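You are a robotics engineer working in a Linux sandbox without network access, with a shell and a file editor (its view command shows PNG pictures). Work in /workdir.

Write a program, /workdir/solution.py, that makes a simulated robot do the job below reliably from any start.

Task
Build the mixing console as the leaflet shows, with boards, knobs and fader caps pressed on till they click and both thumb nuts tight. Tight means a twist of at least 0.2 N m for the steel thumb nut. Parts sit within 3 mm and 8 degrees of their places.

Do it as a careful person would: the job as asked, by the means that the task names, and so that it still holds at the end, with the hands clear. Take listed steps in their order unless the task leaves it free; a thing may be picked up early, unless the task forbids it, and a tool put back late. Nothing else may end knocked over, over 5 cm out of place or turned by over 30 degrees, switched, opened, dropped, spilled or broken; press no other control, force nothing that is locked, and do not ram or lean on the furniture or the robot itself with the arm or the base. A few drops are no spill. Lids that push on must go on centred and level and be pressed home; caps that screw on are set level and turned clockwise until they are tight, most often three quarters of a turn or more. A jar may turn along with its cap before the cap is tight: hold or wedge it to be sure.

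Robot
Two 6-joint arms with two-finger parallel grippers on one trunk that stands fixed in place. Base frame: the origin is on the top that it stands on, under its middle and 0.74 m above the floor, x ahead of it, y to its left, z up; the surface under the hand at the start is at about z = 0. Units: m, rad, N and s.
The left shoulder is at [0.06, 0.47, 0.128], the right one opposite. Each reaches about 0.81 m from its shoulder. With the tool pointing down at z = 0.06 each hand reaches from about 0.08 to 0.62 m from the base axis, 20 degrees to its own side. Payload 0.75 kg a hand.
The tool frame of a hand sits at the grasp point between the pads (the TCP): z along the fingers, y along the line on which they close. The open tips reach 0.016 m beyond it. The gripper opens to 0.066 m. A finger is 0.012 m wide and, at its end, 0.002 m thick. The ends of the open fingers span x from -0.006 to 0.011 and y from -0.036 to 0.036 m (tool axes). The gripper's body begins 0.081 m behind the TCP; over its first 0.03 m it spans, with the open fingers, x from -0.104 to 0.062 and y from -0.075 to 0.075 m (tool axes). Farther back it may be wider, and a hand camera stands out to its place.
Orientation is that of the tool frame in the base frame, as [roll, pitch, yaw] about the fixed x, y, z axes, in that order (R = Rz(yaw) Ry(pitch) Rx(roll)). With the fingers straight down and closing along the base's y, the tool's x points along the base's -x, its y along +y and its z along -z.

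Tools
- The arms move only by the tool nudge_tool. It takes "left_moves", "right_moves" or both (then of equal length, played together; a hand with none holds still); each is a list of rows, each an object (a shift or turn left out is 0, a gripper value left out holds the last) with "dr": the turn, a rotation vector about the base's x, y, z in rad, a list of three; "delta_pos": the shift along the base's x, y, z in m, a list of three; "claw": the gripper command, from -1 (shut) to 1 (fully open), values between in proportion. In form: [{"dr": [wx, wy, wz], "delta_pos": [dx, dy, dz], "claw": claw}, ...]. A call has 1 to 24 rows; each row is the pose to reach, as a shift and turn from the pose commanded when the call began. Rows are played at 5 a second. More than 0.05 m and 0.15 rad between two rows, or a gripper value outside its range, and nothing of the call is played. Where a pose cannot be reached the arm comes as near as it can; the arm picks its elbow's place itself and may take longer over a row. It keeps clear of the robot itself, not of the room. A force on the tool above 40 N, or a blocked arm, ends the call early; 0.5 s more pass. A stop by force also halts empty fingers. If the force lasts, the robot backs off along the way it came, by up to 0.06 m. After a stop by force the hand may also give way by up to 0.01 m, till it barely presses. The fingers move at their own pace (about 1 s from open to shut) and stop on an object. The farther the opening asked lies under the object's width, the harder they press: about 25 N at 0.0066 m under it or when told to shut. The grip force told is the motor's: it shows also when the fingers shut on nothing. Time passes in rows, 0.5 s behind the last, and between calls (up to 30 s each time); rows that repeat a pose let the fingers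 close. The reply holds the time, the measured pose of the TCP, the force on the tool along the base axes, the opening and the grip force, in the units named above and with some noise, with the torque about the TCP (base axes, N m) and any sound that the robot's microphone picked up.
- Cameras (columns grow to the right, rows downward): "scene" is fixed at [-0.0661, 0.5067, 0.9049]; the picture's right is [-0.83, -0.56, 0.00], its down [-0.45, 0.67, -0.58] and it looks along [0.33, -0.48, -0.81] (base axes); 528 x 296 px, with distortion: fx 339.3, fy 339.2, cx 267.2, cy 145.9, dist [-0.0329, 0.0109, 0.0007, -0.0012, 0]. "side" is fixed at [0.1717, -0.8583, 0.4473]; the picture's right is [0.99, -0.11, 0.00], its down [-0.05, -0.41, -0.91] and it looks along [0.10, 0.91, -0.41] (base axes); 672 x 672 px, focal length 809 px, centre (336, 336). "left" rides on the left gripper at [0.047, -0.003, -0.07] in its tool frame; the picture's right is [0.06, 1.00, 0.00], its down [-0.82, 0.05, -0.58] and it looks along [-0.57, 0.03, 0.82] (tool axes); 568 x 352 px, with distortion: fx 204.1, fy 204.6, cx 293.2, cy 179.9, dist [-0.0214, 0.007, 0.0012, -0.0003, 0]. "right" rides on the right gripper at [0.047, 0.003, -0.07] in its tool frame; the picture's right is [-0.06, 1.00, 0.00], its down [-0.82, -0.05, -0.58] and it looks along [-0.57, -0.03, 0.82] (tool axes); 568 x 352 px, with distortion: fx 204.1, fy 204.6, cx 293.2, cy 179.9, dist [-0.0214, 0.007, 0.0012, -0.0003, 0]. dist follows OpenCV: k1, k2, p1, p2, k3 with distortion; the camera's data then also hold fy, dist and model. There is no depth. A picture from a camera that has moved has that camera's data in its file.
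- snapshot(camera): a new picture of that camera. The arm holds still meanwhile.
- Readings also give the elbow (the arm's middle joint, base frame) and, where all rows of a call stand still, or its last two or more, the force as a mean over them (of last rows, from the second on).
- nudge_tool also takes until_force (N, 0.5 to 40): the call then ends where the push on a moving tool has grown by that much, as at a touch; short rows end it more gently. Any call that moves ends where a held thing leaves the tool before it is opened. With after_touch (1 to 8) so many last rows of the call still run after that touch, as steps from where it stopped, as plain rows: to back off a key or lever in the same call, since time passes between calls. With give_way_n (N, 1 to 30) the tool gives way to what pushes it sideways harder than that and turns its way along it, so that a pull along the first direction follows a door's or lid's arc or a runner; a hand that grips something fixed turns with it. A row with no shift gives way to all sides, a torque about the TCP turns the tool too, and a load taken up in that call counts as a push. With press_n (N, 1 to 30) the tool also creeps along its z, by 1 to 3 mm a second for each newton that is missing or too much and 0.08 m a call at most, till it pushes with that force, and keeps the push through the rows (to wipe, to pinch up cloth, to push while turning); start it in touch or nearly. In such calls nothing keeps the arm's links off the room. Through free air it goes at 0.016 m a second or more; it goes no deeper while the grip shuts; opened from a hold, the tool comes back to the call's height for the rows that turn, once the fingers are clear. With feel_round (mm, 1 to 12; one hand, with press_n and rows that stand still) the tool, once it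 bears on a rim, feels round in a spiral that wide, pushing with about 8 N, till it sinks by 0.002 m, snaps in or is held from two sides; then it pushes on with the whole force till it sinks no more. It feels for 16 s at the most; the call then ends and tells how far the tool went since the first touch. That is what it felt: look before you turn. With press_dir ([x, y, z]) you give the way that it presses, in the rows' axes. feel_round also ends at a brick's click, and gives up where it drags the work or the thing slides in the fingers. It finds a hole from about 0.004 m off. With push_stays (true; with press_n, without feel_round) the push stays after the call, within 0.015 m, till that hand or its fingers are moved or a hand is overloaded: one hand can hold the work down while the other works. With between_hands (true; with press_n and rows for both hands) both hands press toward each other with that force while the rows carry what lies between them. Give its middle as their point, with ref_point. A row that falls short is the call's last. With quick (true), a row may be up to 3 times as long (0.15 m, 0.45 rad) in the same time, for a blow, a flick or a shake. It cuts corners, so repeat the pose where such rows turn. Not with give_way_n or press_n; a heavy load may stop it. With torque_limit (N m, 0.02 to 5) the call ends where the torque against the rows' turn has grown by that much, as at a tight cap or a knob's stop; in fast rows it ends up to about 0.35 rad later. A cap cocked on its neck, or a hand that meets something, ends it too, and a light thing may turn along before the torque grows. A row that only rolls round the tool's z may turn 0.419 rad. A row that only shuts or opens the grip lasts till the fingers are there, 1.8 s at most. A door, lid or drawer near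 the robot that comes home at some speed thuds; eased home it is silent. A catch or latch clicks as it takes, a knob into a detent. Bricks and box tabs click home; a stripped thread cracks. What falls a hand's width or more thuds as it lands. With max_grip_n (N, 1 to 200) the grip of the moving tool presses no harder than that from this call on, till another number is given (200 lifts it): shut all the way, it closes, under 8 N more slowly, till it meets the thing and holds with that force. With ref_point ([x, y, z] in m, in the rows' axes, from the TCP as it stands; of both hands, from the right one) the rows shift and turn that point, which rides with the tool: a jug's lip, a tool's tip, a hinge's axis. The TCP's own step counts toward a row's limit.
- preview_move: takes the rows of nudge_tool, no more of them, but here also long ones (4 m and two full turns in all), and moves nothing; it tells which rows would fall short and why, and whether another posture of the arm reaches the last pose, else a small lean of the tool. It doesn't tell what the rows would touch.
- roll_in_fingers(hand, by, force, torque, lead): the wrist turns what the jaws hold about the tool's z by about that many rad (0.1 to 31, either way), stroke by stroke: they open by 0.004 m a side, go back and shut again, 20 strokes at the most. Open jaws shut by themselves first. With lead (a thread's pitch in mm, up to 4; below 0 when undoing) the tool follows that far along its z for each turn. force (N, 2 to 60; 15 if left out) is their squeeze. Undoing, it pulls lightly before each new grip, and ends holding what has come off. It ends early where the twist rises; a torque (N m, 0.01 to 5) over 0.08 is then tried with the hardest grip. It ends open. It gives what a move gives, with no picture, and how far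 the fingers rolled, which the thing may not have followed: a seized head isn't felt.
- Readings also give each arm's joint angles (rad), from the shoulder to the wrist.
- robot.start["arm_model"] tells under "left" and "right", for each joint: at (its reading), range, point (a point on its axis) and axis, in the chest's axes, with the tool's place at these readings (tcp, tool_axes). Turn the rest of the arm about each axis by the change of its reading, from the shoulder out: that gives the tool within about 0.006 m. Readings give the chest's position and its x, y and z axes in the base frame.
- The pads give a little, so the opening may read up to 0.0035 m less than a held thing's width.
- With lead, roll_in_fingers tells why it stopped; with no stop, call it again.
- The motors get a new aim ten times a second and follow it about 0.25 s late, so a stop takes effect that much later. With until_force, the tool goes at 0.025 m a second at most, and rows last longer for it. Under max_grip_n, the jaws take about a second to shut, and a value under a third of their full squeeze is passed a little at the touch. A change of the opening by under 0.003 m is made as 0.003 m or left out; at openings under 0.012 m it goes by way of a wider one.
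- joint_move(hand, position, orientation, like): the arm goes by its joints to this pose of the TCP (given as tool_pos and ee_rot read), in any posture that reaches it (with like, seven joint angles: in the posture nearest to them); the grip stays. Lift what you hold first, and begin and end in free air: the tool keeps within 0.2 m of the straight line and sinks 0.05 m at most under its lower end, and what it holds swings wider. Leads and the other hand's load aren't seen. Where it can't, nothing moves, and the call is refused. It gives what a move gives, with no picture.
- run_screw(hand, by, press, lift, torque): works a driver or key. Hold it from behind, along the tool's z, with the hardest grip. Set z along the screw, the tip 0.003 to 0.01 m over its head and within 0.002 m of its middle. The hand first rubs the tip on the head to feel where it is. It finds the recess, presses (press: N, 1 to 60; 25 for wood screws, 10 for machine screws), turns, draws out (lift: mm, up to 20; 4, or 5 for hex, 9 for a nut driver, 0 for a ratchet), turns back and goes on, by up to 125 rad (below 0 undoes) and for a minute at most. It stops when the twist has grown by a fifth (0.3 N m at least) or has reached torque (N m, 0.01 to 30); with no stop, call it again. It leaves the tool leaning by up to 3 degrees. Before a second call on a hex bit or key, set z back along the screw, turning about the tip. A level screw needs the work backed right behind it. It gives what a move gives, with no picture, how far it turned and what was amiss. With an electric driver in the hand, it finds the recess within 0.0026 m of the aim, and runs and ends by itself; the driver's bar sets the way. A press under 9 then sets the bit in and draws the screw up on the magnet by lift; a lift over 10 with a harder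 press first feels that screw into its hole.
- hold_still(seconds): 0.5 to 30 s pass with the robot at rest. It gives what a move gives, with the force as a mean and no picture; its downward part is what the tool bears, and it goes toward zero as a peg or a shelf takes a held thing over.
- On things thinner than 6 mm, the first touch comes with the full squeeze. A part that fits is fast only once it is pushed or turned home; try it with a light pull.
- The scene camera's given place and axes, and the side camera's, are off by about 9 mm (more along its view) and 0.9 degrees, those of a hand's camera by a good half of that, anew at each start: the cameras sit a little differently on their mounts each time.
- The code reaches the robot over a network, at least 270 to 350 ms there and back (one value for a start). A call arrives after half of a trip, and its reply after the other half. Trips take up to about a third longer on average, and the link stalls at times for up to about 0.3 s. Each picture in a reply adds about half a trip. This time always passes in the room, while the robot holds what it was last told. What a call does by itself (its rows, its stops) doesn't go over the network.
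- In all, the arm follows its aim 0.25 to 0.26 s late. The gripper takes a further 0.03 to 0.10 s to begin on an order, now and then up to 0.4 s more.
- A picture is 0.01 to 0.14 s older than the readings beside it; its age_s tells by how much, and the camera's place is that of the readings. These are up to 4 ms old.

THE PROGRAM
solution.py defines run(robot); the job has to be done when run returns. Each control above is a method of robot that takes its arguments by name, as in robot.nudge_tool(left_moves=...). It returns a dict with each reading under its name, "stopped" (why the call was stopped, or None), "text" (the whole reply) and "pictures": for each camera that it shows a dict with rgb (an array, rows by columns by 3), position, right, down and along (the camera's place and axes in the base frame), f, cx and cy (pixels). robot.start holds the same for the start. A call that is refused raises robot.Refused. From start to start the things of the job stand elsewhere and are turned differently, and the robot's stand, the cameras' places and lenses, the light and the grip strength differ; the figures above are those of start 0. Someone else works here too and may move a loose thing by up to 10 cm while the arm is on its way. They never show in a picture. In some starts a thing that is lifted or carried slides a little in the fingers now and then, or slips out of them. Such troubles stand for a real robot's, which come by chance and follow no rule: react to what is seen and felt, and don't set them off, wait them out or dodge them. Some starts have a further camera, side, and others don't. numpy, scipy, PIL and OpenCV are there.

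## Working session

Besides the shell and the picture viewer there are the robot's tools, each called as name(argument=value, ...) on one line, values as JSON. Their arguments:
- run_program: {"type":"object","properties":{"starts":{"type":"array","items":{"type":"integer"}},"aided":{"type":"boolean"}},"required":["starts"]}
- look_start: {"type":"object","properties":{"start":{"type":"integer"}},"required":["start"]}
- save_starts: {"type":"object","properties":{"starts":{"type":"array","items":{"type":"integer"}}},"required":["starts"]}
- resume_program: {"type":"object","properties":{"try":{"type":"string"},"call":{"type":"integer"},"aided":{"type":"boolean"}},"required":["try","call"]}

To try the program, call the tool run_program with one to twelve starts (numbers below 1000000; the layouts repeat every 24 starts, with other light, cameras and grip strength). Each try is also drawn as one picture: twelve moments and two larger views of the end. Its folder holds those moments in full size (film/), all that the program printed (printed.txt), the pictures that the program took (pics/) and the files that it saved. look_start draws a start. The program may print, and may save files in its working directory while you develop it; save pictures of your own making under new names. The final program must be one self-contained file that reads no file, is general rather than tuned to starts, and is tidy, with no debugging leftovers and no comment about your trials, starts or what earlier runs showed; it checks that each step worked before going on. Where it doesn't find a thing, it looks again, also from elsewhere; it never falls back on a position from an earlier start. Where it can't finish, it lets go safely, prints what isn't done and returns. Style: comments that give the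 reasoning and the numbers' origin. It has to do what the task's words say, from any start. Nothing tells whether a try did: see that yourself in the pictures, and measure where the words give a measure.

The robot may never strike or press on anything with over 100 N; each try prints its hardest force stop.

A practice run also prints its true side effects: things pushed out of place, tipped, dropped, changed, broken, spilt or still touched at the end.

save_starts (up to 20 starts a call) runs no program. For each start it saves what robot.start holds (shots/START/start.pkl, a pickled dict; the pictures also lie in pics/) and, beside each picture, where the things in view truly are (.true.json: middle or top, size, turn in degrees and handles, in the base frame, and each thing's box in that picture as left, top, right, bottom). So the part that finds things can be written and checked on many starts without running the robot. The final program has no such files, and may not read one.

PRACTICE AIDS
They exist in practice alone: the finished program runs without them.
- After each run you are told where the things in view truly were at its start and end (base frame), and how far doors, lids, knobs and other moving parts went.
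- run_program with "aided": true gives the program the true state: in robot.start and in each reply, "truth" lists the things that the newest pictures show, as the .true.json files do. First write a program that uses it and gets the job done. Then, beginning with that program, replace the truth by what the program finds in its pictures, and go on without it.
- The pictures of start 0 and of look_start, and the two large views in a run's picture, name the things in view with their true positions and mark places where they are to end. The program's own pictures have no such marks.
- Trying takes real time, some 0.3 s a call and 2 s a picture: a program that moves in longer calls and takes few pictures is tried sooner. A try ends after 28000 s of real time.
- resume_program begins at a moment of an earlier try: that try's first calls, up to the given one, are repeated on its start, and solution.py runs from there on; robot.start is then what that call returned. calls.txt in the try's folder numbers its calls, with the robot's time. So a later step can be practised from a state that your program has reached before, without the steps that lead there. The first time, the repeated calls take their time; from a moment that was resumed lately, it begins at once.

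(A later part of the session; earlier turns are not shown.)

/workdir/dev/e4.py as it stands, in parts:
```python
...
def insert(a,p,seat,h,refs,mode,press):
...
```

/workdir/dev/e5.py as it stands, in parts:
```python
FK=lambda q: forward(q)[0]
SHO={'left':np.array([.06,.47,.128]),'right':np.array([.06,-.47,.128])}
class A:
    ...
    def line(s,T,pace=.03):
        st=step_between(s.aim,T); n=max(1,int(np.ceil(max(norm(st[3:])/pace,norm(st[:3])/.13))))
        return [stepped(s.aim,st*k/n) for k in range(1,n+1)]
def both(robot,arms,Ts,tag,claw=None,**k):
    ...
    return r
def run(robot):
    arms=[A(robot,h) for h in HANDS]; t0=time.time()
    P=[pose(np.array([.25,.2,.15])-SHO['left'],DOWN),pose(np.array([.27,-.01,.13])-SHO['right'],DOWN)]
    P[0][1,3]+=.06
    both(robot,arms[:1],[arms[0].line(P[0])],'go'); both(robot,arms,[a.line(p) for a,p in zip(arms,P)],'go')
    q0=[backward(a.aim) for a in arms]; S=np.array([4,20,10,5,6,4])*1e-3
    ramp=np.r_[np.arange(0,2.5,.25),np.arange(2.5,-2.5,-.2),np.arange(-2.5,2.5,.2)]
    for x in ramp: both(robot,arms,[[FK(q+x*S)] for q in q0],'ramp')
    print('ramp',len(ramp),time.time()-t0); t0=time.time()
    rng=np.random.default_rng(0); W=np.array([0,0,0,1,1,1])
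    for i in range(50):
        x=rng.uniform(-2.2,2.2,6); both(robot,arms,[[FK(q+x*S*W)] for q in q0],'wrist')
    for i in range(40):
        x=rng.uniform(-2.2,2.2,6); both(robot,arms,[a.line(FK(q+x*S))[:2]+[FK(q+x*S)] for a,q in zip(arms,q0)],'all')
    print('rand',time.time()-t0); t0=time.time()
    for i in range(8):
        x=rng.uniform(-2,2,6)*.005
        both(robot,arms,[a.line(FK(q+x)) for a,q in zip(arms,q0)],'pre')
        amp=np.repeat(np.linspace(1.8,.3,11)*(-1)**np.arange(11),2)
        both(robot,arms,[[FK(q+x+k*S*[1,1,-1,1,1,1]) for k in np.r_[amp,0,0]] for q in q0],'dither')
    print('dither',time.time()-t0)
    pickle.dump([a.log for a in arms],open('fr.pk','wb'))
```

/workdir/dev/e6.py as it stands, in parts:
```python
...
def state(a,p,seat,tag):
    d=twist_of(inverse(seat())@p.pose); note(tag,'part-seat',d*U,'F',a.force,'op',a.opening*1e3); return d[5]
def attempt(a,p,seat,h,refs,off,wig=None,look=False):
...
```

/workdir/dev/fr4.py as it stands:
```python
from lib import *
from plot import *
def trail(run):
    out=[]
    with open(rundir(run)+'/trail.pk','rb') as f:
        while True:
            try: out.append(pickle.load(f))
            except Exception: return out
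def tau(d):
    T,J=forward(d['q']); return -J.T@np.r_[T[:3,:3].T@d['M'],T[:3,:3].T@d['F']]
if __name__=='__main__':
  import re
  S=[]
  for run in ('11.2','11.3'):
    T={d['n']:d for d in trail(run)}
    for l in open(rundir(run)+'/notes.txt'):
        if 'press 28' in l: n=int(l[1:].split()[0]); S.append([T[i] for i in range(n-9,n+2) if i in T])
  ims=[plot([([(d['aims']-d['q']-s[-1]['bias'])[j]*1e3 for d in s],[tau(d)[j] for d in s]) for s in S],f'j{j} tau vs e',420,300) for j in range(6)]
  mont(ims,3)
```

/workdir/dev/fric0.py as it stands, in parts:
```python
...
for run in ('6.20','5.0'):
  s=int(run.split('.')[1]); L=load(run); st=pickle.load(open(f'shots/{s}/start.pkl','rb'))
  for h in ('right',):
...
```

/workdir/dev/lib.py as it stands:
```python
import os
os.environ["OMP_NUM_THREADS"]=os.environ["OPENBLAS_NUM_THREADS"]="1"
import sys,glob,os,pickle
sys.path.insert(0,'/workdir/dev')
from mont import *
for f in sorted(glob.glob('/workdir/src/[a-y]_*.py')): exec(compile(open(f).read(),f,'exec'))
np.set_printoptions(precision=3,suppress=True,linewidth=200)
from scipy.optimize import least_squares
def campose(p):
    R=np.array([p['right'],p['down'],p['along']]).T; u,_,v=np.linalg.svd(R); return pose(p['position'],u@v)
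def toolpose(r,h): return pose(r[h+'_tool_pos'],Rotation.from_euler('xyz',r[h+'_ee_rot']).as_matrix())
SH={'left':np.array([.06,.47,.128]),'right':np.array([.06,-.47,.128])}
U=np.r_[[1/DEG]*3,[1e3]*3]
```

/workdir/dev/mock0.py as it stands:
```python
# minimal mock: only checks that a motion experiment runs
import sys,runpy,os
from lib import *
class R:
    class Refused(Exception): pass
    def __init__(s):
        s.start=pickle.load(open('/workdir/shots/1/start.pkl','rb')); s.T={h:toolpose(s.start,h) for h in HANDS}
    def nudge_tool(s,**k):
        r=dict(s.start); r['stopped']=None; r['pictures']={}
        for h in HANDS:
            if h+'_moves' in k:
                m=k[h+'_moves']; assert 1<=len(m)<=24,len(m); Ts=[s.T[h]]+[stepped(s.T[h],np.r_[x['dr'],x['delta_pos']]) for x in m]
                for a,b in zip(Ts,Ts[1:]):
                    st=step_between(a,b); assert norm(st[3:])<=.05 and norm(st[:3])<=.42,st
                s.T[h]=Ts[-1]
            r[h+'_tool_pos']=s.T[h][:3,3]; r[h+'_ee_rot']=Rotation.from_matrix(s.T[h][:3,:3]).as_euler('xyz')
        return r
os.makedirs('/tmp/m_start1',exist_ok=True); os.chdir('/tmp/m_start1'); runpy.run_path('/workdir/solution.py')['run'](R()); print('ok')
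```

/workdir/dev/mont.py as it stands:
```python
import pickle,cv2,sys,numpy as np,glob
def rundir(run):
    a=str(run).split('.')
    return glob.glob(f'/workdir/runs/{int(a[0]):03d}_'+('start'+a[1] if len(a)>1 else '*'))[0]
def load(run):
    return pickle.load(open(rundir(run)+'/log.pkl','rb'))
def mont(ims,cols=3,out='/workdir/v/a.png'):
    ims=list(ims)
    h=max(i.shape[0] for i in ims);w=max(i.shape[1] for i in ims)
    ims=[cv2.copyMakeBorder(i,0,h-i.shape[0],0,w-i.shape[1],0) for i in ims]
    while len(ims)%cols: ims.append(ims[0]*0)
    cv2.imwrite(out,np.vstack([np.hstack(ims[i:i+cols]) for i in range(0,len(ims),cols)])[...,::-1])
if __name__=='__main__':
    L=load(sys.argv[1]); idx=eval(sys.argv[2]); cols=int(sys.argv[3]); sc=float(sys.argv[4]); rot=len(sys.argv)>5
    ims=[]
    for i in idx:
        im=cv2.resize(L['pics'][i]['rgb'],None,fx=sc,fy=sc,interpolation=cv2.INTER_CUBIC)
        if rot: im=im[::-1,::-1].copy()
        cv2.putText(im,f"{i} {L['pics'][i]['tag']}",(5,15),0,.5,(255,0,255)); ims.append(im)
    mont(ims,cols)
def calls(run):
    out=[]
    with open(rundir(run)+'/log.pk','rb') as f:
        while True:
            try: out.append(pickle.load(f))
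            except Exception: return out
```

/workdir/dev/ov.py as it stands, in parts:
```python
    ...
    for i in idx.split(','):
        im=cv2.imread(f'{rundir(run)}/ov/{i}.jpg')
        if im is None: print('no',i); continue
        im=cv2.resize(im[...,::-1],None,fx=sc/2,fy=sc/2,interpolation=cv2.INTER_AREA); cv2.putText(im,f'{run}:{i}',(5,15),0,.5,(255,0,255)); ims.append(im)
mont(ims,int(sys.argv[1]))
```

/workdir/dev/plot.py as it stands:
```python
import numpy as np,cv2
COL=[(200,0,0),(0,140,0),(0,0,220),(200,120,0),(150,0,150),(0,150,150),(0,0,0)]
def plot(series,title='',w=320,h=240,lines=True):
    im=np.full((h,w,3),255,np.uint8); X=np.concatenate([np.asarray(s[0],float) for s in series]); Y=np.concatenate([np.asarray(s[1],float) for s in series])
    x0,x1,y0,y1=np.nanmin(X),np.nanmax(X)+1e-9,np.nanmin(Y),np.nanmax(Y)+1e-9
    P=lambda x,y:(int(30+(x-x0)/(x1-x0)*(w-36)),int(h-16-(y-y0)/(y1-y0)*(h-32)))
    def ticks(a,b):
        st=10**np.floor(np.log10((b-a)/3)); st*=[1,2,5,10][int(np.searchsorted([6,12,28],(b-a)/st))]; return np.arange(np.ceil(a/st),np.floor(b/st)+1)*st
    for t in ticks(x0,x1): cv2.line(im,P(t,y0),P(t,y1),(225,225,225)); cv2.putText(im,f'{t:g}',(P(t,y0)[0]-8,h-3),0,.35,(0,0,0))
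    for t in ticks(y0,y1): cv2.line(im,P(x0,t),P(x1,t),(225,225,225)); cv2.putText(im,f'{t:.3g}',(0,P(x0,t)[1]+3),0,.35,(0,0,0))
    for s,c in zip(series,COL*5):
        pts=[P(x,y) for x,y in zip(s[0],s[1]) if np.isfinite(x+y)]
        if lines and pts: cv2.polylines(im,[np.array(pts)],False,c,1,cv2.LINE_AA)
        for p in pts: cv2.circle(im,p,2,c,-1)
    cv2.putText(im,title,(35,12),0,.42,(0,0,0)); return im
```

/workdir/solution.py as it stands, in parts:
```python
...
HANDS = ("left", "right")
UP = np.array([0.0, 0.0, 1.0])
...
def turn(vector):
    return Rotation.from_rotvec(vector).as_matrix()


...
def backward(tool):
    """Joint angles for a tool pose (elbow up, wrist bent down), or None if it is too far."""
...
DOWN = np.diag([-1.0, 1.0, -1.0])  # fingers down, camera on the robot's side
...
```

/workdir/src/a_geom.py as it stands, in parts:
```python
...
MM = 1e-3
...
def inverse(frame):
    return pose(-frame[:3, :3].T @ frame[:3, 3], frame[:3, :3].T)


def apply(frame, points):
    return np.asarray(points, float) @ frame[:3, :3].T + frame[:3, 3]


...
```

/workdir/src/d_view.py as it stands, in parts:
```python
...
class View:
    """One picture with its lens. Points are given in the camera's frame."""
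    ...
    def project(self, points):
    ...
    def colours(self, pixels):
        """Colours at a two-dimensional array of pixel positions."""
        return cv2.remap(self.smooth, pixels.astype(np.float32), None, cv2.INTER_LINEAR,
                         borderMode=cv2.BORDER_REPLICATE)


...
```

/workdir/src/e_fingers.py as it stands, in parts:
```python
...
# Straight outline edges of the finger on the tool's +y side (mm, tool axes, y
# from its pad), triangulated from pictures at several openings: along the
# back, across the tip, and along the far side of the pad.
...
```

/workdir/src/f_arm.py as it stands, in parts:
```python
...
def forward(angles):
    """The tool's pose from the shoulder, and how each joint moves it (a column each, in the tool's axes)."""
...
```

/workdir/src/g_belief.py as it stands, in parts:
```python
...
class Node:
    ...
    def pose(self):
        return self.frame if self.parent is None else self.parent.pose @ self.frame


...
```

View /workdir/v/a.png

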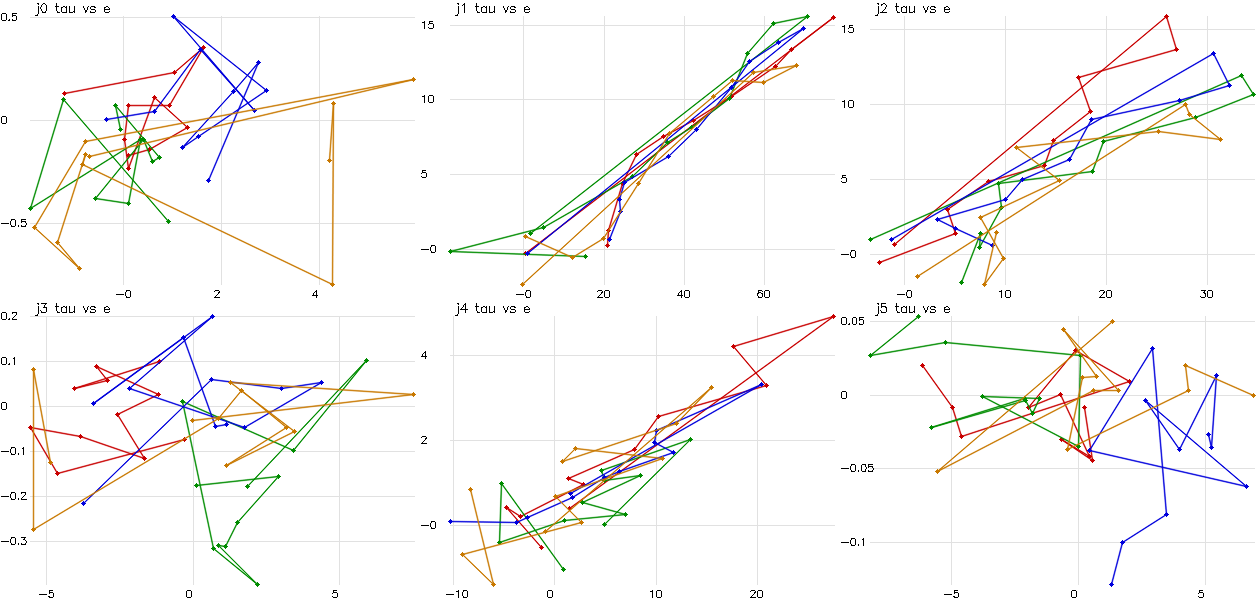

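```bash
cd /workdir && for s in 3 20; do awk '/TRY/{t=$0;w=0;b=0} /wiggle/{w++} / bear/{b++} /RESULT/{printf "%s %s %s %s %s bear%d wig%d; ", $4,$5,$6,$7,$8,b,w}' runs/011_start$s/notes.txt; echo; done; grep -v -E "creep|look" runs/011_start20/notes.txt | sed 's/  */ /g;s/part-seat//' | cut -c1-150 | awk '{n=substr($1,2)+0; if ((n>=20&&n<=42)||(n>=88&&n<=108)||n>255) print}'; python3 - <<'E'
import sys; sys.path.insert(0,'/workdir/dev')
from fr4 import *
D=[];TT=[]
for run in ('11.2','11.3','11.20'):
    T=trail(run)
    for a,b in zip(T,T[1:]):
        if a['h']==b['h'] and np.abs(a['q']-b['q']).max()<.03: D.append((b['aims']-b['q'])-(a['aims']-a['q'])); TT.append(tau(b)-tau(a))
D=np.array(D);TT=np.array(TT)
for j in range(6):
    c=np.corrcoef(D[:,j],TT[:,j])[0,1]; print(j,round(c,2),'sd',D[:,j].std().round(4),'K in',(c*TT[:,j].std()/D[:,j].std()).round(),(TT[:,j].std()/D[:,j].std()/c).round())
E
```

```text
green cap (0, 0) True bear0 wig0; green cap (0, 0) True bear0 wig0; green cap (1, 0) True bear0 wig0; green cap (0, 1) True bear1 wig3; green cap (-1, 0) True bear1 wig1; green cap (0, -1) True bear1 wig0; green cap (2, 0) True bear1 wig0; green cap (0, 2) True bear0 wig0; green cap (-2, 0) True bear1 wig1; green cap (0, -2) True bear1 wig0; knob (0, 0) True  bear1 wig0; knob (0, 0) True  bear0 wig0; knob (1, 0) True  bear1 wig0; knob (0, 1) True  bear1 wig1; knob (-1, 0) True  bear0 wig0; knob (0, -1) True  bear1 wig0; knob (2, 0) True  bear0 wig0; knob (0, 2) True  bear1 wig2; knob (-2, 0) True  bear1 wig0; knob (0, -2) True  bear1 wig3; 
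plate (0, 0) True  bear0 wig0; plate (1.5, 0.0) True  bear0 wig0; plate (0.0, 1.5) True  bear0 wig0; plate (-1.5, 0.0) True  bear0 wig0; plate (0.0, -1.5) True  bear0 wig0; nut (0, 0) True  bear1 wig0; nut (0, 0) True  bear1 wig1; nut (1, 0) True  bear1 wig3; nut (0, 1) True  bear1 wig1; nut (-1, 0) True  bear0 wig0; nut (0, -1) True  bear1 wig2; nut (2, 0) True  bear1 wig3; nut (0, 2) True  bear1 wig3; nut (-2, 0) False  bear1 wig3; nut (0, -2) True  bear0 wig0; 
[20 35s] CHECK before plate est [273.6 340.2 13.5] true-est [ 0.4 -0.2 0.5] yaw -95.01 -95.0 tilt 0.0 0 [0.0, 0.027]
[21 37s] opening 11.4 33.0
[22 37s] CHECK shut plate est [273.9 340.1 13.3] true-est [ 0.1 -0.1 0.7] yaw -94.98 -95.0 tilt 0.04 0 [0.0, 0.027]
[22 37s] inhand [ 0.1 -0.8 0.1 0.3 0. -0.3]
[24 41s] CHECK lifted plate est [270.3 340.6 80.3] true-est [ 0.7 0.4 -0.3] yaw -94.81 -94.0 tilt 1.81 2 [0.062, 0.098]
[24 41s] inhand [-1.2 -1.2 -0.2 0.3 -0.3 -0.2] [ 0.6 -0.3 -6.2] 11.4
[24 41s] CARRY 0.72 0.87
[27 46s] CHECK over plate est [273.6 41.3 83.8] true-est [1.4 0.7 0.2] yaw -87.03 -87.0 tilt 1.01 1 [0.068, 0.1]
[29 48s] inhand [ -18.8 -102.4 36.2]
[29 48s] TRY plate (0, 0)
[38 58s] hover  [-0.2 0.6 0.3 0.2 -0.1 20. ] F [ 0.4 -2.4 -2.3] op 11.4
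[39 59s] step  [ 0. 0.7 0.1 -0.2 0.2 19.7] F [-0.5 1.4 -2.4] op 11.4
[40 60s] step  [-0.4 1.1 0.1 -0.3 -0.7 15.5] F [-1.2 3.1 -1.5] op 11.4
[40 60s] CHECK plate est [271. 39. 57.] true-est [2. 1. 0.] yaw -86.88 -87.0 tilt 1.17 1 [0.041, 0.074]
[40 60s] RESULT plate (0, 0) True
[42 64s] TRY plate (1.5, 0.0)
[91 123s] hover  [-2.3 2.6 -0.1 -1.2 0.4 13.8] F [-0.3 1.8 -1. ] op 11.9
[92 124s] step  [-2.1 1.6 -0.1 0.8 0.7 22.3] F [ 0.4 -1.3 -4.7] op 12.1
[93 125s] step  [-2.7 1.9 -0.1 0.6 -0.5 17.9] F [-0.4 2.1 -0.1] op 12.1
[93 125s] CHECK plate est [271.8 37.9 59.3] true-est [ 1.2 2.1 -5.3] yaw -87.11 -87.0 tilt 3.25 5 [0.028, 0.08]
[93 125s] in  [-2.7 1.9 -0.1 0.6 -0.5 17.9] F [-0.4 2.1 -0.1] op 12.1
[94 127s] down  [-0.1 -0.5 0. 1.3 1.5 17.4] F [ 3.9 -4.7 -0.7] op 12.1
[95 128s] press 0  [-0.2 -0.6 0.1 1.5 1.5 17.6] F [ 0.2 -0.4 -2.8] op 12.1
[95 128s] CHECK plate est [273.2 37.7 59.1] true-est [ 0.8 2.3 -9.1] yaw -86.97 -87.0 tilt 0.66 4 [0.028, 0.072]
[96 130s] open  [-0.2 -0.6 0.1 1.5 1.5 17.6] F [-0.3 0.4 -1.8] op 26.0
[99 133s] after  [-0.2 -0.8 0.1 2. 1.5 17.9] F [-0.3 0.9 -3.5] op 66.0
[99 133s] CHECK plate est [273.2 37.2 59.4] true-est [ 0.8 3.8 -17.4] yaw -86.96 -87.0 tilt 0.84 0 [0.028, 0.055]
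[101 138s] PICK nut right 0.73
[261 386s] hover  [-9.7 -0.8 -0.1 0.2 1. 13.6] F [2. 1.4 8.4] op 23.8
[262 387s] step  [-9.7 -1. 0.2 0.3 1.1 13.6] F [ 2.4 -1.2 10.6] op 23.8
[263 388s] step  [-9.8 -1. 0.1 0. 1.1 13.3] F [ 2.3 -3.1 12.8] op 23.8
[264 389s] bear  [-9.8 -1. 0.2 -0.2 1.5 12.5] F [ 3.9 3.2 10.8] op 23.8
[265 394s] wiggle 0.5  [-10.1 -1.6 -0.3 3.8 1.5 11.3] F [ 3.3 -2.1 8.3] op 23.8
[266 398s] wiggle 1  [-10.1 -1.6 -0.2 5.2 1.9 8.9] F [4.6 4. 8. ] op 23.3
[266 398s] CHECK nut est [223.7 -68.3 51.8] true-est [ 1.3 -3.7 -0.8] yaw -86.8 -101.0 tilt 10.2 41 [0.035, 0.066]
[266 398s] in  [-10.1 -1.6 -0.2 5.2 1.9 8.9] F [4.6 4. 8. ] op 23.3
[267 400s] down  [-0.1 -0.9 -0.7 6. 3.2 5.2] F [ 3.2 -2.5 9.8] op 23.3
[268 401s] down  [ 0. -0.8 -0.7 5.8 3.4 5.2] F [ 2. -8.6 12. ] op 23.3
[269 403s] press 3  [ 0.1 -0.6 -0.4 6.1 3.3 5.2] F [ 3.2 5.9 13.6] op 23.3
[269 403s] CHECK nut est [223.8 -69.2 48.1] true-est [ 1.2 -3.8 -1.1] yaw -86.99 -102.0 tilt 0.54 31 [0.033, 0.061]
[271 408s] roll [-7.5 8.2 16.7 -4.2 -2.2 3.7] -0.92 [209.2 -66.5 52.9] F [-0.5 4.8 8.4] M [ 2. 6. -4.] 33.2
[272 410s] roll [ -0.3 14.9 15.3 18.3 5. -21.1] -2.78 [215.3 -65.5 57. ] F [ 0.9 6. 11.2] M [20. 9. 0.] 33.4
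[274 418s] roll [ 2.7 9. 10.5 15.8 -1.8 27.6] -0.03 [216.1 -69.3 53.1] F [ 1.7 1.3 13.1] M [ -5. -10. 16.] 13.2
[275 421s] SAID stopped in row 6 (right hand): the force on the tool passed its limit at 40 N (the readings are from after the stop); the commanded po
[275 421s] roll [ 6.8 -15.8 0.3 12.2 5.5 -1.5] 1.74 [205.4 -74.2 53.1] F [-0.8 -1.2 -0.9] M [ 4. -2. 2.] 13.2
[275 421s] CHECK stroke 0 nut est [223.8 -69.2 48.1] true-est [-23.8 -8.8 -5.1] yaw -86.99 -4.0 tilt 0.54 91 [0.027, 0.06]
[276 422s] roll [ 6.5 -15.8 -0.6 14.5 4.2 8.9] 1.75 [205.6 -74.6 53.1] F [ 0.3 -2.3 -1.3] M [10. -1. 9.] 13.2
[277 424s] roll [ 7.1 -15.8 0.2 12.2 5.8 3.3] 1.77 [205.5 -74.2 53.1] F [-0.4 -0.5 0.8] M [-4. 3. -1.] 13.2
[278 425s] roll [ 6.9 -15.5 -0.3 11.9 4.4 13.8] 1.77 [205.4 -74.6 53.1] F [ 0.3 -1.7 1.1] M [ 1. -2. 5.] 13.2
[279 426s] roll [ 7.1 -15.1 -1. 12.5 5.5 10.1] 1.79 [205.5 -74.6 53.1] F [0.5 0.9 1.1] M [-10. -4. 0.] 13.2
[280 427s] roll [ 6.7 -15.2 -0.8 12.6 5. 15.1] 1.8 [205.4 -74.6 53.1] F [-1.6 -0.6 3. ] M [-11. 2. 7.] 13.2
[281 428s] roll [ 6.7 -15.4 0.1 11.5 4.2 17.8] 1.82 [205.3 -74.5 53.2] F [-2.5 0. 4.5] M [-11. 5. 13.] 13.2
[282 429s] roll [ 6.4 -15.7 0.7 10.4 3.1 19.3] 1.83 [205.1 -74.5 53.2] F [-1.5 -0.2 3.4] M [-12. 6. 5.] 13.2
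[283 430s] roll [ 6.1 -15.1 -0.1 11.8 3.8 13. ] 1.85 [205.1 -74.5 53.3] F [-1.8 -0.5 3.9] M [-2. 6. 4.] 13.2
[284 431s] roll [ 5.6 -14.6 -1.1 13.5 4.6 -3.2] 1.85 [205.1 -74.5 53.4] F [-0.5 0. 0.4] M [-10. -2. -10.] 13.2
[284 431s] CHECK nut est [223.8 -69.2 48.1] true-est [-24.8 -7.8 -4.1] yaw -86.99 -1.0 tilt 0.54 89 [0.027, 0.06]
[285 433s] open  [ 0.1 -0.6 -0.4 6.1 3.3 5.2] F [-2. -4.6 3.2] op 26.2
[288 436s] after  [-0.1 -0.9 -0.3 8. 4.4 3.8] F [ 0.4 1.1 -3.1] op 66.0
[288 436s] CHECK nut est [225. -71.1 46.7] true-est [-24. -2.9 -3.7] yaw -86.94 -8.0 tilt 0.91 90 [0.027, 0.059]
0 0.3 sd 0.0018 K in 74.0 800.0
1 0.58 sd 0.0159 K in 81.0 237.0
2 0.45 sd 0.0055 K in 155.0 773.0
3 0.38 sd 0.0037 K in 21.0 147.0
4 0.42 sd 0.0062 K in 62.0 348.0
5 0.19 sd 0.0043 K in 2.0 49.0
```

```bash
cd /workdir && cat > dev/ovc.py <<'E'
# cropped overlays round the fingers: python3 dev/ovc.py cols run:idx,...
from mont import *
ims=[]
for a in sys.argv[2:]:
    run,idx=a.split(':')
    for i in idx.split(','):
        im=cv2.imread(f'{rundir(run)}/ov/{i}.jpg')
        if im is None: print('no',i); continue
        im=im[140:460,400:780,::-1].copy(); cv2.putText(im,f'{run}:{i}',(5,15),0,.5,(255,0,255)); ims.append(im)
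mont(ims,int(sys.argv[1]))
E
python3 dev/ovc.py 4 11.2:15,21,23,25,28,30,32,65 11.3:62,64,66,69,227,229,231,233; grep -h look runs/011_start3/notes.txt | awk '{n=substr($1,2)+0; if ((n>=55&&n<=75)||(n>=217&&n<=238)) print}' | sed 's/  */ /g' | sed -E 's/(red|yellow|blue) board[^;]*;//g' | cut -c1-200
```

```text
no 62
no 64
no 66
no 69
no 227
no 229
no 231
[57 88s] look case 0.85/247 [-0.2 0.6 0.1 -0.7 0. 1.1];  green cap 0.88/41 [ 0. 0. -0. -0.8 0.5 -0.1];
[59 90s] look case 0.85/244 [-0.2 0.2 0.1 -0.4 -0.4 0.2];  green cap 0.65/57 [ 0. 0. 0.5 0.7 0.2 -0.1];
[63 95s] look green cap 0.73/83 [-0. 0. 0.6 -0.1 0. -0.2];
[65 97s] look green cap 0.71/52 [-1.2 0.3 -0.4 -0. 0. -0.5];
[67 100s] look green cap 0.74/47 [-1.3 0.1 -0.2 -0.2 0.5 -1.1];
[71 108s] look case 0.72/903 [ 0. -0.1 -0. 0.2 -0.2 0.1]; green board 0.85/189 [-0. -0.5 -0.1 0.2 -0.1 -0.1]; green cap 0.66/50 [-0.3 0.1 -0.3 -0.1 0.2 -0.5];
[73 110s] look case 0.71/886 [-0.1 -0. -0. -0.1 0.1 -0.3]; green board 0.90/173 [ 0.1 -0.1 -0. -0. 0. -0. ]; green cap 0.62/45 [-0. -0. 0. 0. 0.2 -0.4];
[75 112s] look case 0.58/976 [ 0. -0. 0. -0.1 -2.3 -0.2]; green board 0.85/171 [-0.1 0.1 -0. -0.1 -0. -0. ]; green cap 0.67/46 [ 0.4 -0.2 -0.3 0.1 0.2 -0.2];
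[219 310s] look case 0.82/229 [ 0.1 0.3 0. -1.5 -4.8 -1.1]; plate 1.00/134 [-0. -0.1 -0.2 -0.6 -2.4 -1. ]; knob 0.75/64 [ 0.2 -0. 0. -0.6 -0.5 0.3];
[221 312s] look case 0.72/500 [-0.3 -0. -0.2 0.1 1.4 0.1]; plate 0.86/148 [-0.1 -0.1 -0.2 -0.1 -0.7 -0.2]; knob 0.90/60 [ 0.1 0.1 -0. 0.3 -1.2 0.3];
[226 317s] look knob 0.75/85 [ 0.1 0. -0. 0.1 -1. 0.1];
[228 319s] look knob 0.76/62 [ 0.7 0.2 0. -0.8 -0.2 0.1];
[230 322s] look knob 0.98/62 [ 0.2 0.3 -0. -0.1 -0.1 0. ];
[233 326s] look case 0.97/820 [-0. -0.1 0.1 1. 4.5 -0.1]; green board 0.75/216 [ 0. 0.2 0.1 -0.1 -0.3 0.8]; knob 0.95/44 [ 0.6 0. -0. -0. -0.3 0.8];
[235 329s] look case 0.96/831 [-0.1 -0. 0. -0. -0.2 0.1]; green board 0.75/203 [-0.1 0.1 -0.1 -0.1 -0.1 0.6]; knob 0.96/51 [ 0.2 0. -0. 0. -0.1 0.4];
[237 331s] look case 0.95/838 [-0.1 -0. 0. 0.1 0.2 -0.1]; green board 0.80/209 [-0.1 0. 0. -0. -0.1 0.7]; knob 0.90/60 [ 0. 0.1 -0. -0. -0.1 0.3];[ WARN:0@0.047] global loadsave.cpp:275 findDecoder imread_('/workdir/runs/011_start3/ov/62.jpg'): can't open/read file: check file path/integrity
[ WARN:0@0.047] global loadsave.cpp:275 findDecoder imread_('/workdir/runs/011_start3/ov/64.jpg'): can't open/read file: check file path/integrity
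[ WARN:0@0.047] global loadsave.cpp:275 findDecoder imread_('/workdir/runs/011_start3/ov/66.jpg'): can't open/read file: check file path/integrity
[ WARN:0@0.047] global loadsave.cpp:275 findDecoder imread_('/workdir/runs/011_start3/ov/69.jpg'): can't open/read file: check file path/integrity
[ WARN:0@0.047] global loadsave.cpp:275 findDecoder imread_('/workdir/runs/011_start3/ov/227.jpg'): can't open/read file: check file path/integrity
[ WARN:0@0.047] global loadsave.cpp:275 findDecoder imread_('/workdir/runs/011_start3/ov/229.jpg'): can't open/read file: check file path/integrity
[ WARN:0@0.047] global loadsave.cpp:275 findDecoder imread_('/workdir/runs/011_start3/ov/231.jpg'): can't open/read file: check file path/integrity
```

View /workdir/v/a.png

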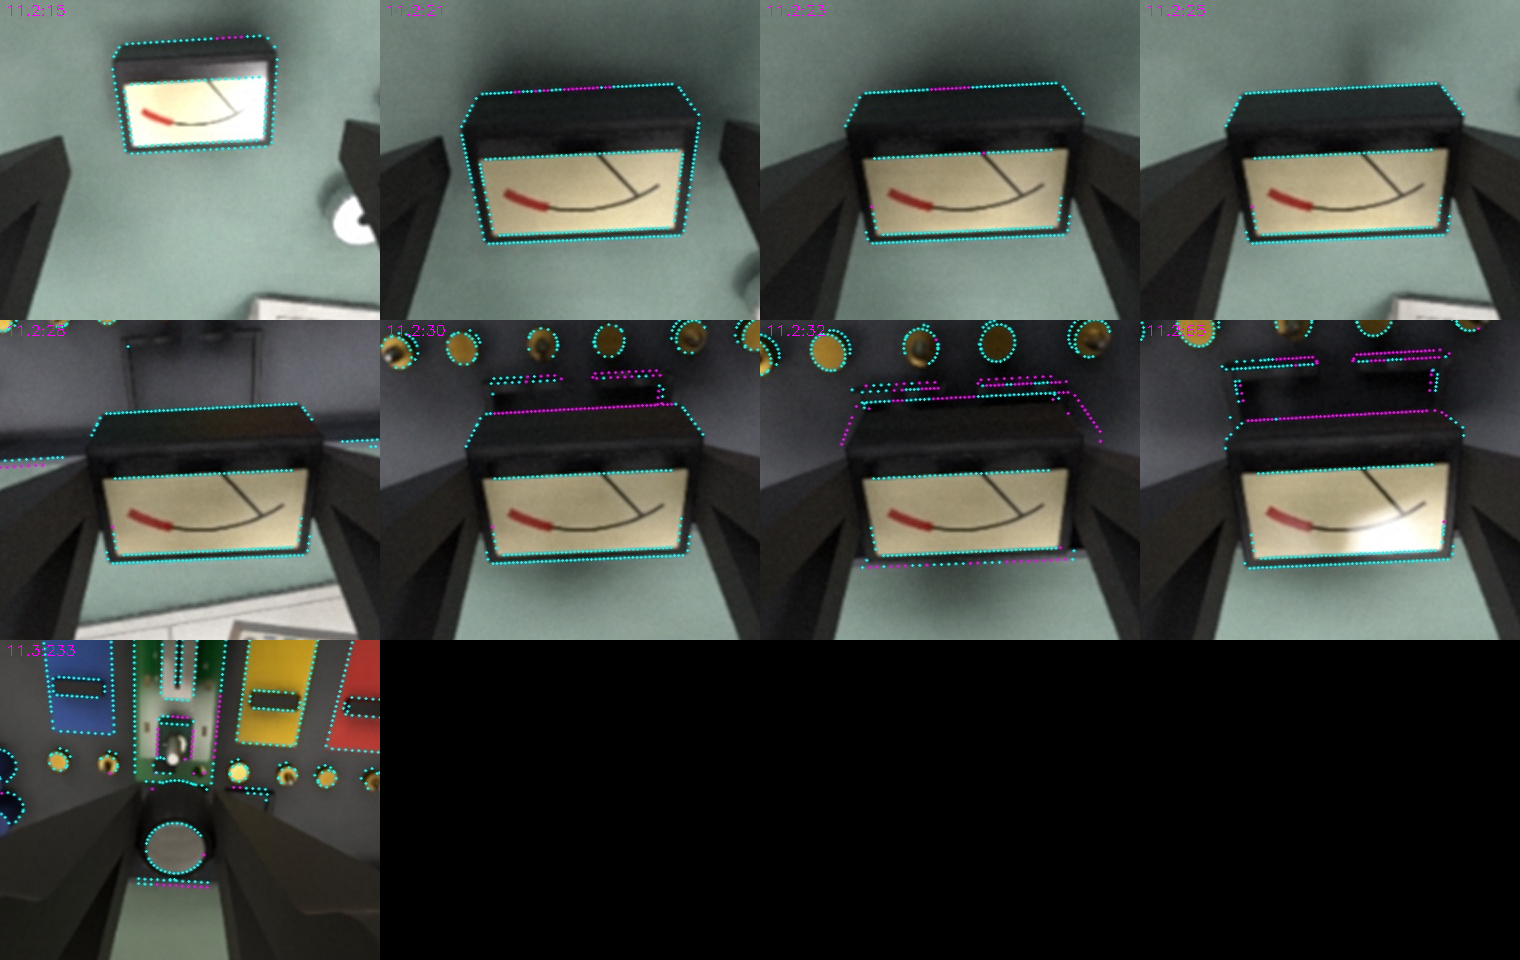

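```bash
cd /workdir && df -h . | tail -1 && python3 - <<'E'
import sys; sys.path.insert(0,'dev')
from lib import *
ims=[]
for s,c in ((1,'scene'),(14,'scene'),(23,'scene'),(2,'scene')):
    d=pickle.load(open(f'shots/{s}/start.pkl','rb')); x0,y0={1:(270,85),14:(280,95),23:(50,0),2:(140,0)}[s]
    im=cv2.resize(d['pictures'][c]['rgb'][y0:y0+200,x0:x0+200],None,fx=3,fy=3,interpolation=cv2.INTER_CUBIC); cv2.putText(im,f'{s} {x0},{y0}',(5,15),0,.5,(255,0,255)); ims.append(im)
mont(ims,2)
E
```

```text
/dev/vda        252G  2.4G   79G   3% /
```

View /workdir/v/a.png

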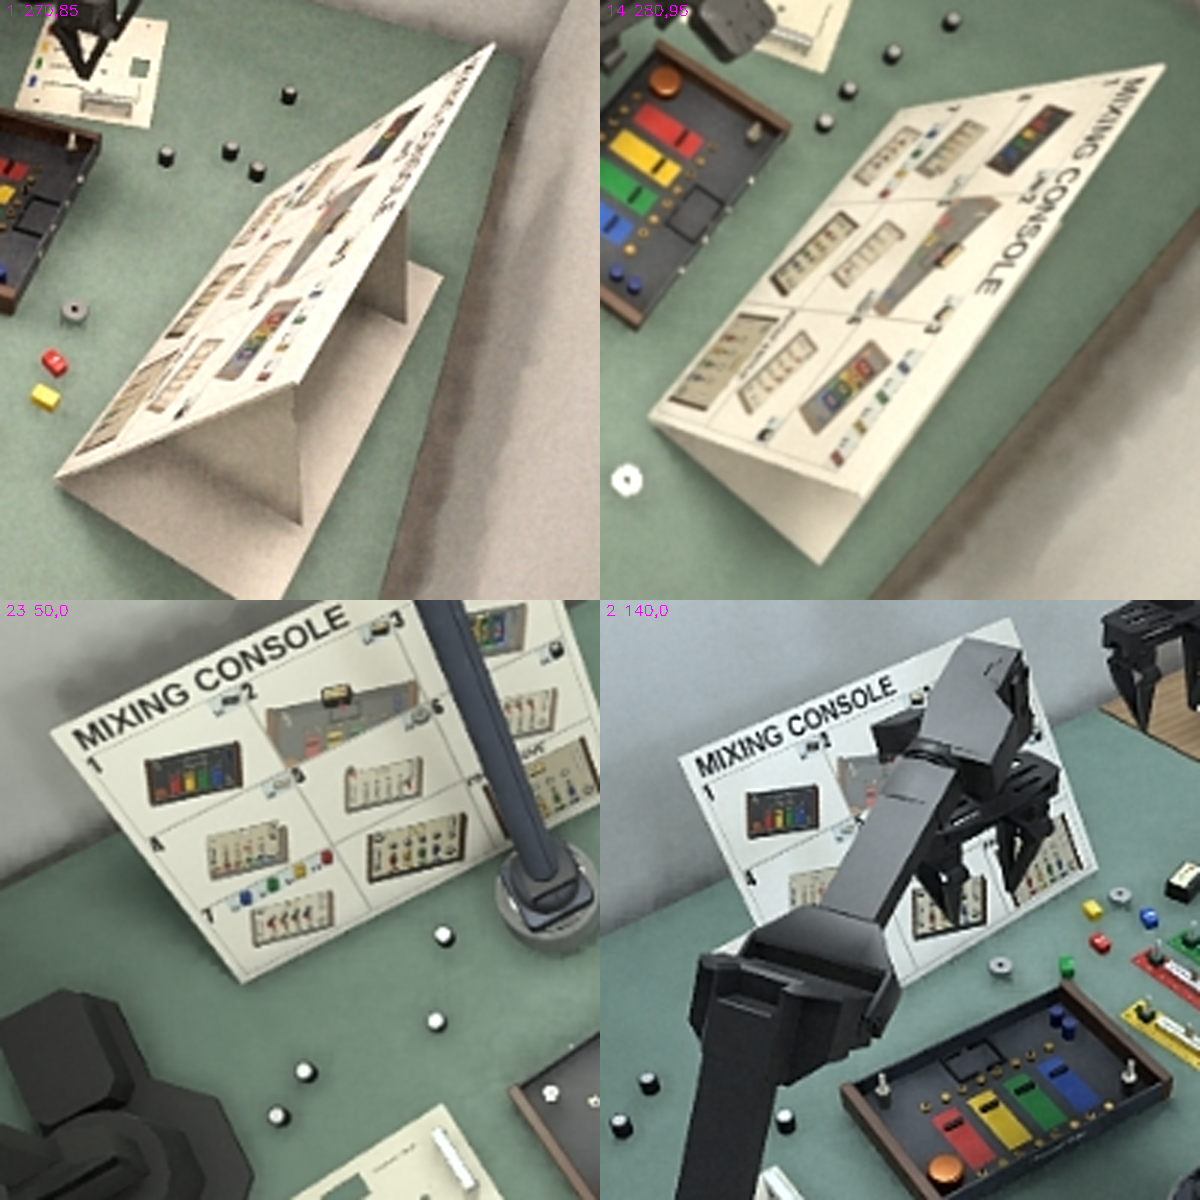

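```bash
cd /workdir && python3 - <<'E'
import sys; sys.path.insert(0,'dev')
from lib import *
obs={1:((270,85),(0,0),{(-1,0):(264,197),(1,0):(54,475),(-1,1):(493,43),(1,1):(297,379),'b-1':(443,275)}),
 14:((280,95),(600,0),{(-1,0):(897,108),(1,0):(647,415),(-1,1):(1163,63),(1,1):(862,494),'b1':(821,565)}),
 2:((140,0),(600,600),{(1,0):(1098,868),(-1,1):(678,757),(1,1):(1011,617)}),
 23:((50,0),(0,600),{(-1,0):(243,983),(-1,1):(50,730)})}
def res(x):
    W,H,L,B=x[:4]; out=[]
    for i,(s,(o,m,pts)) in enumerate(obs.items()):
        p=pickle.load(open(f'shots/{s}/start.pkl','rb'))['pictures']['scene']; v=View(p); C=inverse(campose(p)); T=pose([x[4+3*i],x[5+3*i],0],yaw=x[6+3*i])
        for k,px in pts.items():
            P=[int(k[1:])*W/2,B,.003] if isinstance(k,str) else [k[0]*W/2,k[1]*H*np.sin(L),.005+k[1]*H*np.cos(L)]
            out+=list(v.project(apply(C@T,P))-(np.array(o)+(np.array(px)-m+.5)/3-.5))
    return out
r=least_squares(res,[.38,.28,.7,.2,.47,-.05,-1.57,.47,0,-1.57,.42,-.1,-1.57,-.06,0,1.57]); print(r.x,np.degrees(r.x[2]),r.fun.round(1))
W,H,L,B=r.x[:4]; ims=[]
for i,s in enumerate(obs):
    p=pickle.load(open(f'shots/{s}/start.pkl','rb'))['pictures']['scene']; v=View(p); C=inverse(campose(p)); T=pose([r.x[4+3*i],r.x[5+3*i],0],yaw=r.x[6+3*i])
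    u,w=np.meshgrid(np.arange(-220,220)*MM,np.arange(320,-20,-1)*MM)
    ims.append(v.colours(v.project(apply(C@T,np.stack([u,w*np.sin(L),.005+w*np.cos(L)],-1)))).astype(np.uint8))
mont([ims[1],ims[3]],2)
E
```

```text
[ 0.419  0.3    0.527  0.194  0.488 -0.083 -1.676  0.47   0.035 -1.47   0.442 -0.086 -1.501 -0.062 -0.093  1.539] 30.19985974196878 [ 0.2 -1.9 -1.8  0.8  1.3 -1.9  0.   1.   0.5 -0.9  0.2  1.1  0.4  0.1 -1.2  1.2  0.4 -1.   0.2 -0.3 -0.6  0.9  0.8 -0.6 -0.4  0.2 -0.3 -0.7  0.3  0.6]
```

View /workdir/v/a.png

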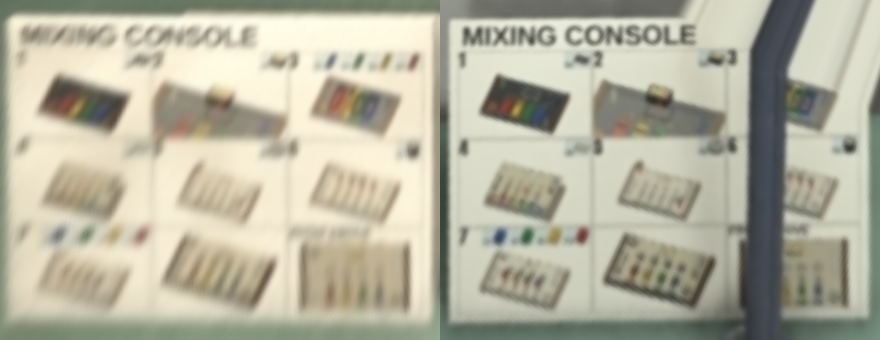

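```bash
cd /workdir && python3 - <<'E'
s=open('dev/e5.py').read(); s=s[:s.index('def run')]+'''def run(robot):
    arms=[A(robot,h) for h in HANDS]; t0=time.time()
    P=[pose(np.array([.30,.16,.15])-SHO['left'],DOWN),pose(np.array([.36,-.03,.13])-SHO['right'],turn(UP*2.)@DOWN)]
    P[0]=pose(np.array([.45,.36,.12])-SHO['left'],DOWN)
    both(robot,arms[:1],[arms[0].line(P[0])],'go'); both(robot,arms,[a.line(p) for a,p in zip(arms,P)],'go')
    q0=[backward(a.aim) for a in arms]; S=np.array([2.5,22,5.5,3,4,3.5])*1e-3
    rng=np.random.default_rng(0); x=np.zeros(6)
    for i in range(120):
        rest=1+i//40
        d=rng.uniform(-1,1,6)*.009-.3*x
        if i%2: d*=[0,1,0,1,1,1]
        x+=d; lead=np.sign(d)*S
        both(robot,arms,[[FK(q+x+lead)]*(1+rest)+[FK(q+x)] for q in q0],f'p{rest}')
    print('pulse',time.time()-t0)
    pickle.dump([a.log for a in arms],open('fr.pk','wb'))
'''
open('dev/e7.py','w').write(s)
E
cat src/[a-y]_*.py dev/dbg.py dev/e7.py > solution.py; python3 dev/mock0.py
```

```text
pulse 0.2697257995605469
ok
```

run_program(starts=[1], aided=true)

```text
start 1: the program ran to its end; ended at 209 s after 122 calls; force stops 0; side effects: none; picture: runs/012_start1/film.png
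truly, at the start (base frame, m): console case middle [0.259, -0.019, 0.024], turned -83.0 degrees; needle meter middle [0.38, -0.384, 0.011], turned -82.0 degrees; faceplate middle [0.242, 0.285, 0.014], turned -73.0 degrees; red channel board middle [0.258, -0.247, 0.016], turned -93.0 degrees; yellow channel board middle [0.25, -0.195, 0.016], turned -90.0 degrees; green channel board middle [0.219, -0.318, 0.016], turned -72.0 degrees; blue channel board middle [0.243, -0.394, 0.016], turned -101.0 degrees; steel thumb nut middle [0.409, -0.11, 0.007], turned -105.0 degrees; steel thumb nut middle [0.393, -0.273, 0.007], turned -86.0 degrees; red fader cap middle [0.419, -0.172, 0.007], turned -112.0 degrees; console knob middle [0.457, 0.193, 0.009], turned -114.0 degrees; yellow fader cap middle [0.429, -0.209, 0.007], turned -93.0 degrees; console knob middle [0.484, 0.331, 0.009], turned -55.0 degrees; green fader cap middle [0.338, -0.193, 0.007], turned -110.0 degrees; console knob middle [0.397, 0.147, 0.009], turned -60.0 degrees; blue fader cap middle [0.319, -0.318, 0.007], turned -83.0 degrees
truly, at the end (base frame, m): console case middle [0.259, -0.019, 0.024], turned -83.0 degrees; needle meter middle [0.38, -0.384, 0.011], turned -82.0 degrees; faceplate middle [0.242, 0.285, 0.014], turned -73.0 degrees; red channel board middle [0.258, -0.247, 0.016], turned -93.0 degrees; yellow channel board middle [0.25, -0.195, 0.016], turned -90.0 degrees; green channel board middle [0.219, -0.318, 0.016], turned -72.0 degrees; blue channel board middle [0.243, -0.394, 0.016], turned -101.0 degrees; steel thumb nut middle [0.409, -0.11, 0.007], turned -105.0 degrees; steel thumb nut middle [0.393, -0.273, 0.007], turned -86.0 degrees; red fader cap middle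 [0.419, -0.172, 0.007], turned -112.0 degrees; console knob middle [0.457, 0.193, 0.009], turned -114.0 degrees; yellow fader cap middle [0.429, -0.209, 0.007], turned -93.0 degrees; console knob middle [0.484, 0.331, 0.009], turned -55.0 degrees; green fader cap middle [0.338, -0.193, 0.007], turned -110.0 degrees; console knob middle [0.397, 0.147, 0.009], turned -60.0 degrees; blue fader cap middle [0.319, -0.318, 0.007], turned -83.0 degrees
pulse 168.42498230934143
```

```bash
cd /workdir && cat > dev/fr5.py <<'E'
from lib import *
from plot import *
ims=[]; np.set_printoptions(precision=2)
for h,L in zip(HANDS,pickle.load(open(rundir('12.1')+'/fr.pk','rb'))):
    tag=np.array([l[0] for l in L]); C=np.array([l[1] for l in L]);Q=np.array([l[2] for l in L]); b=np.median((C-Q)[3:],0)
    W=turn(UP*C[-1,0]); E=np.array([(forward(q)[0]-forward(c)[0])[:3,3]@W for c,q in zip(C,Q)])*1e3; F=np.array([l[3][h+'_force'] for l in L])@W
    for t in ('p1','p2','p3'): print(h,t,'sd',E[tag==t].std(0),'step sd',np.diff(E[tag==t],axis=0).std(0),'F',F[tag==t].mean(0),F[tag==t].std(0))
    for j in range(6): ims.append(plot([((C[1:]-Q[:-1]-b)[tag[1:]==t,j]*1e3,(Q[1:]-Q[:-1])[tag[1:]==t,j]*1e3) for t in ('p1','p2','p3')],f'{h} j{j} moved vs asked',320,300,lines=False))
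mont(ims,6)
E
python3 dev/fr5.py
```

```text
left p1 sd [0.65 0.54 1.22] step sd [0.72 0.65 1.78] F [ 0.11 -0.01 -0.76] [1.74 0.48 0.94]
left p2 sd [0.67 0.58 1.6 ] step sd [0.94 0.56 2.28] F [ 0.67 -0.   -0.55] [1.96 0.45 1.1 ]
left p3 sd [0.63 0.54 1.66] step sd [0.68 0.5  2.34] F [ 0.99  0.05 -0.11] [1.76 0.51 0.91]
right p1 sd [0.52 0.5  2.03] step sd [0.71 0.49 2.06] F [ 2.31 -0.02  0.24] [3.53 0.48 1.08]
right p2 sd [0.59 0.59 1.33] step sd [0.73 0.68 1.71] F [ 0.96 -0.05 -0.33] [4.72 0.54 1.31]
right p3 sd [0.6  0.56 1.37] step sd [0.66 0.58 2.02] F [ 1.62 -0.03 -0.16] [4.76 0.52 1.35]
```

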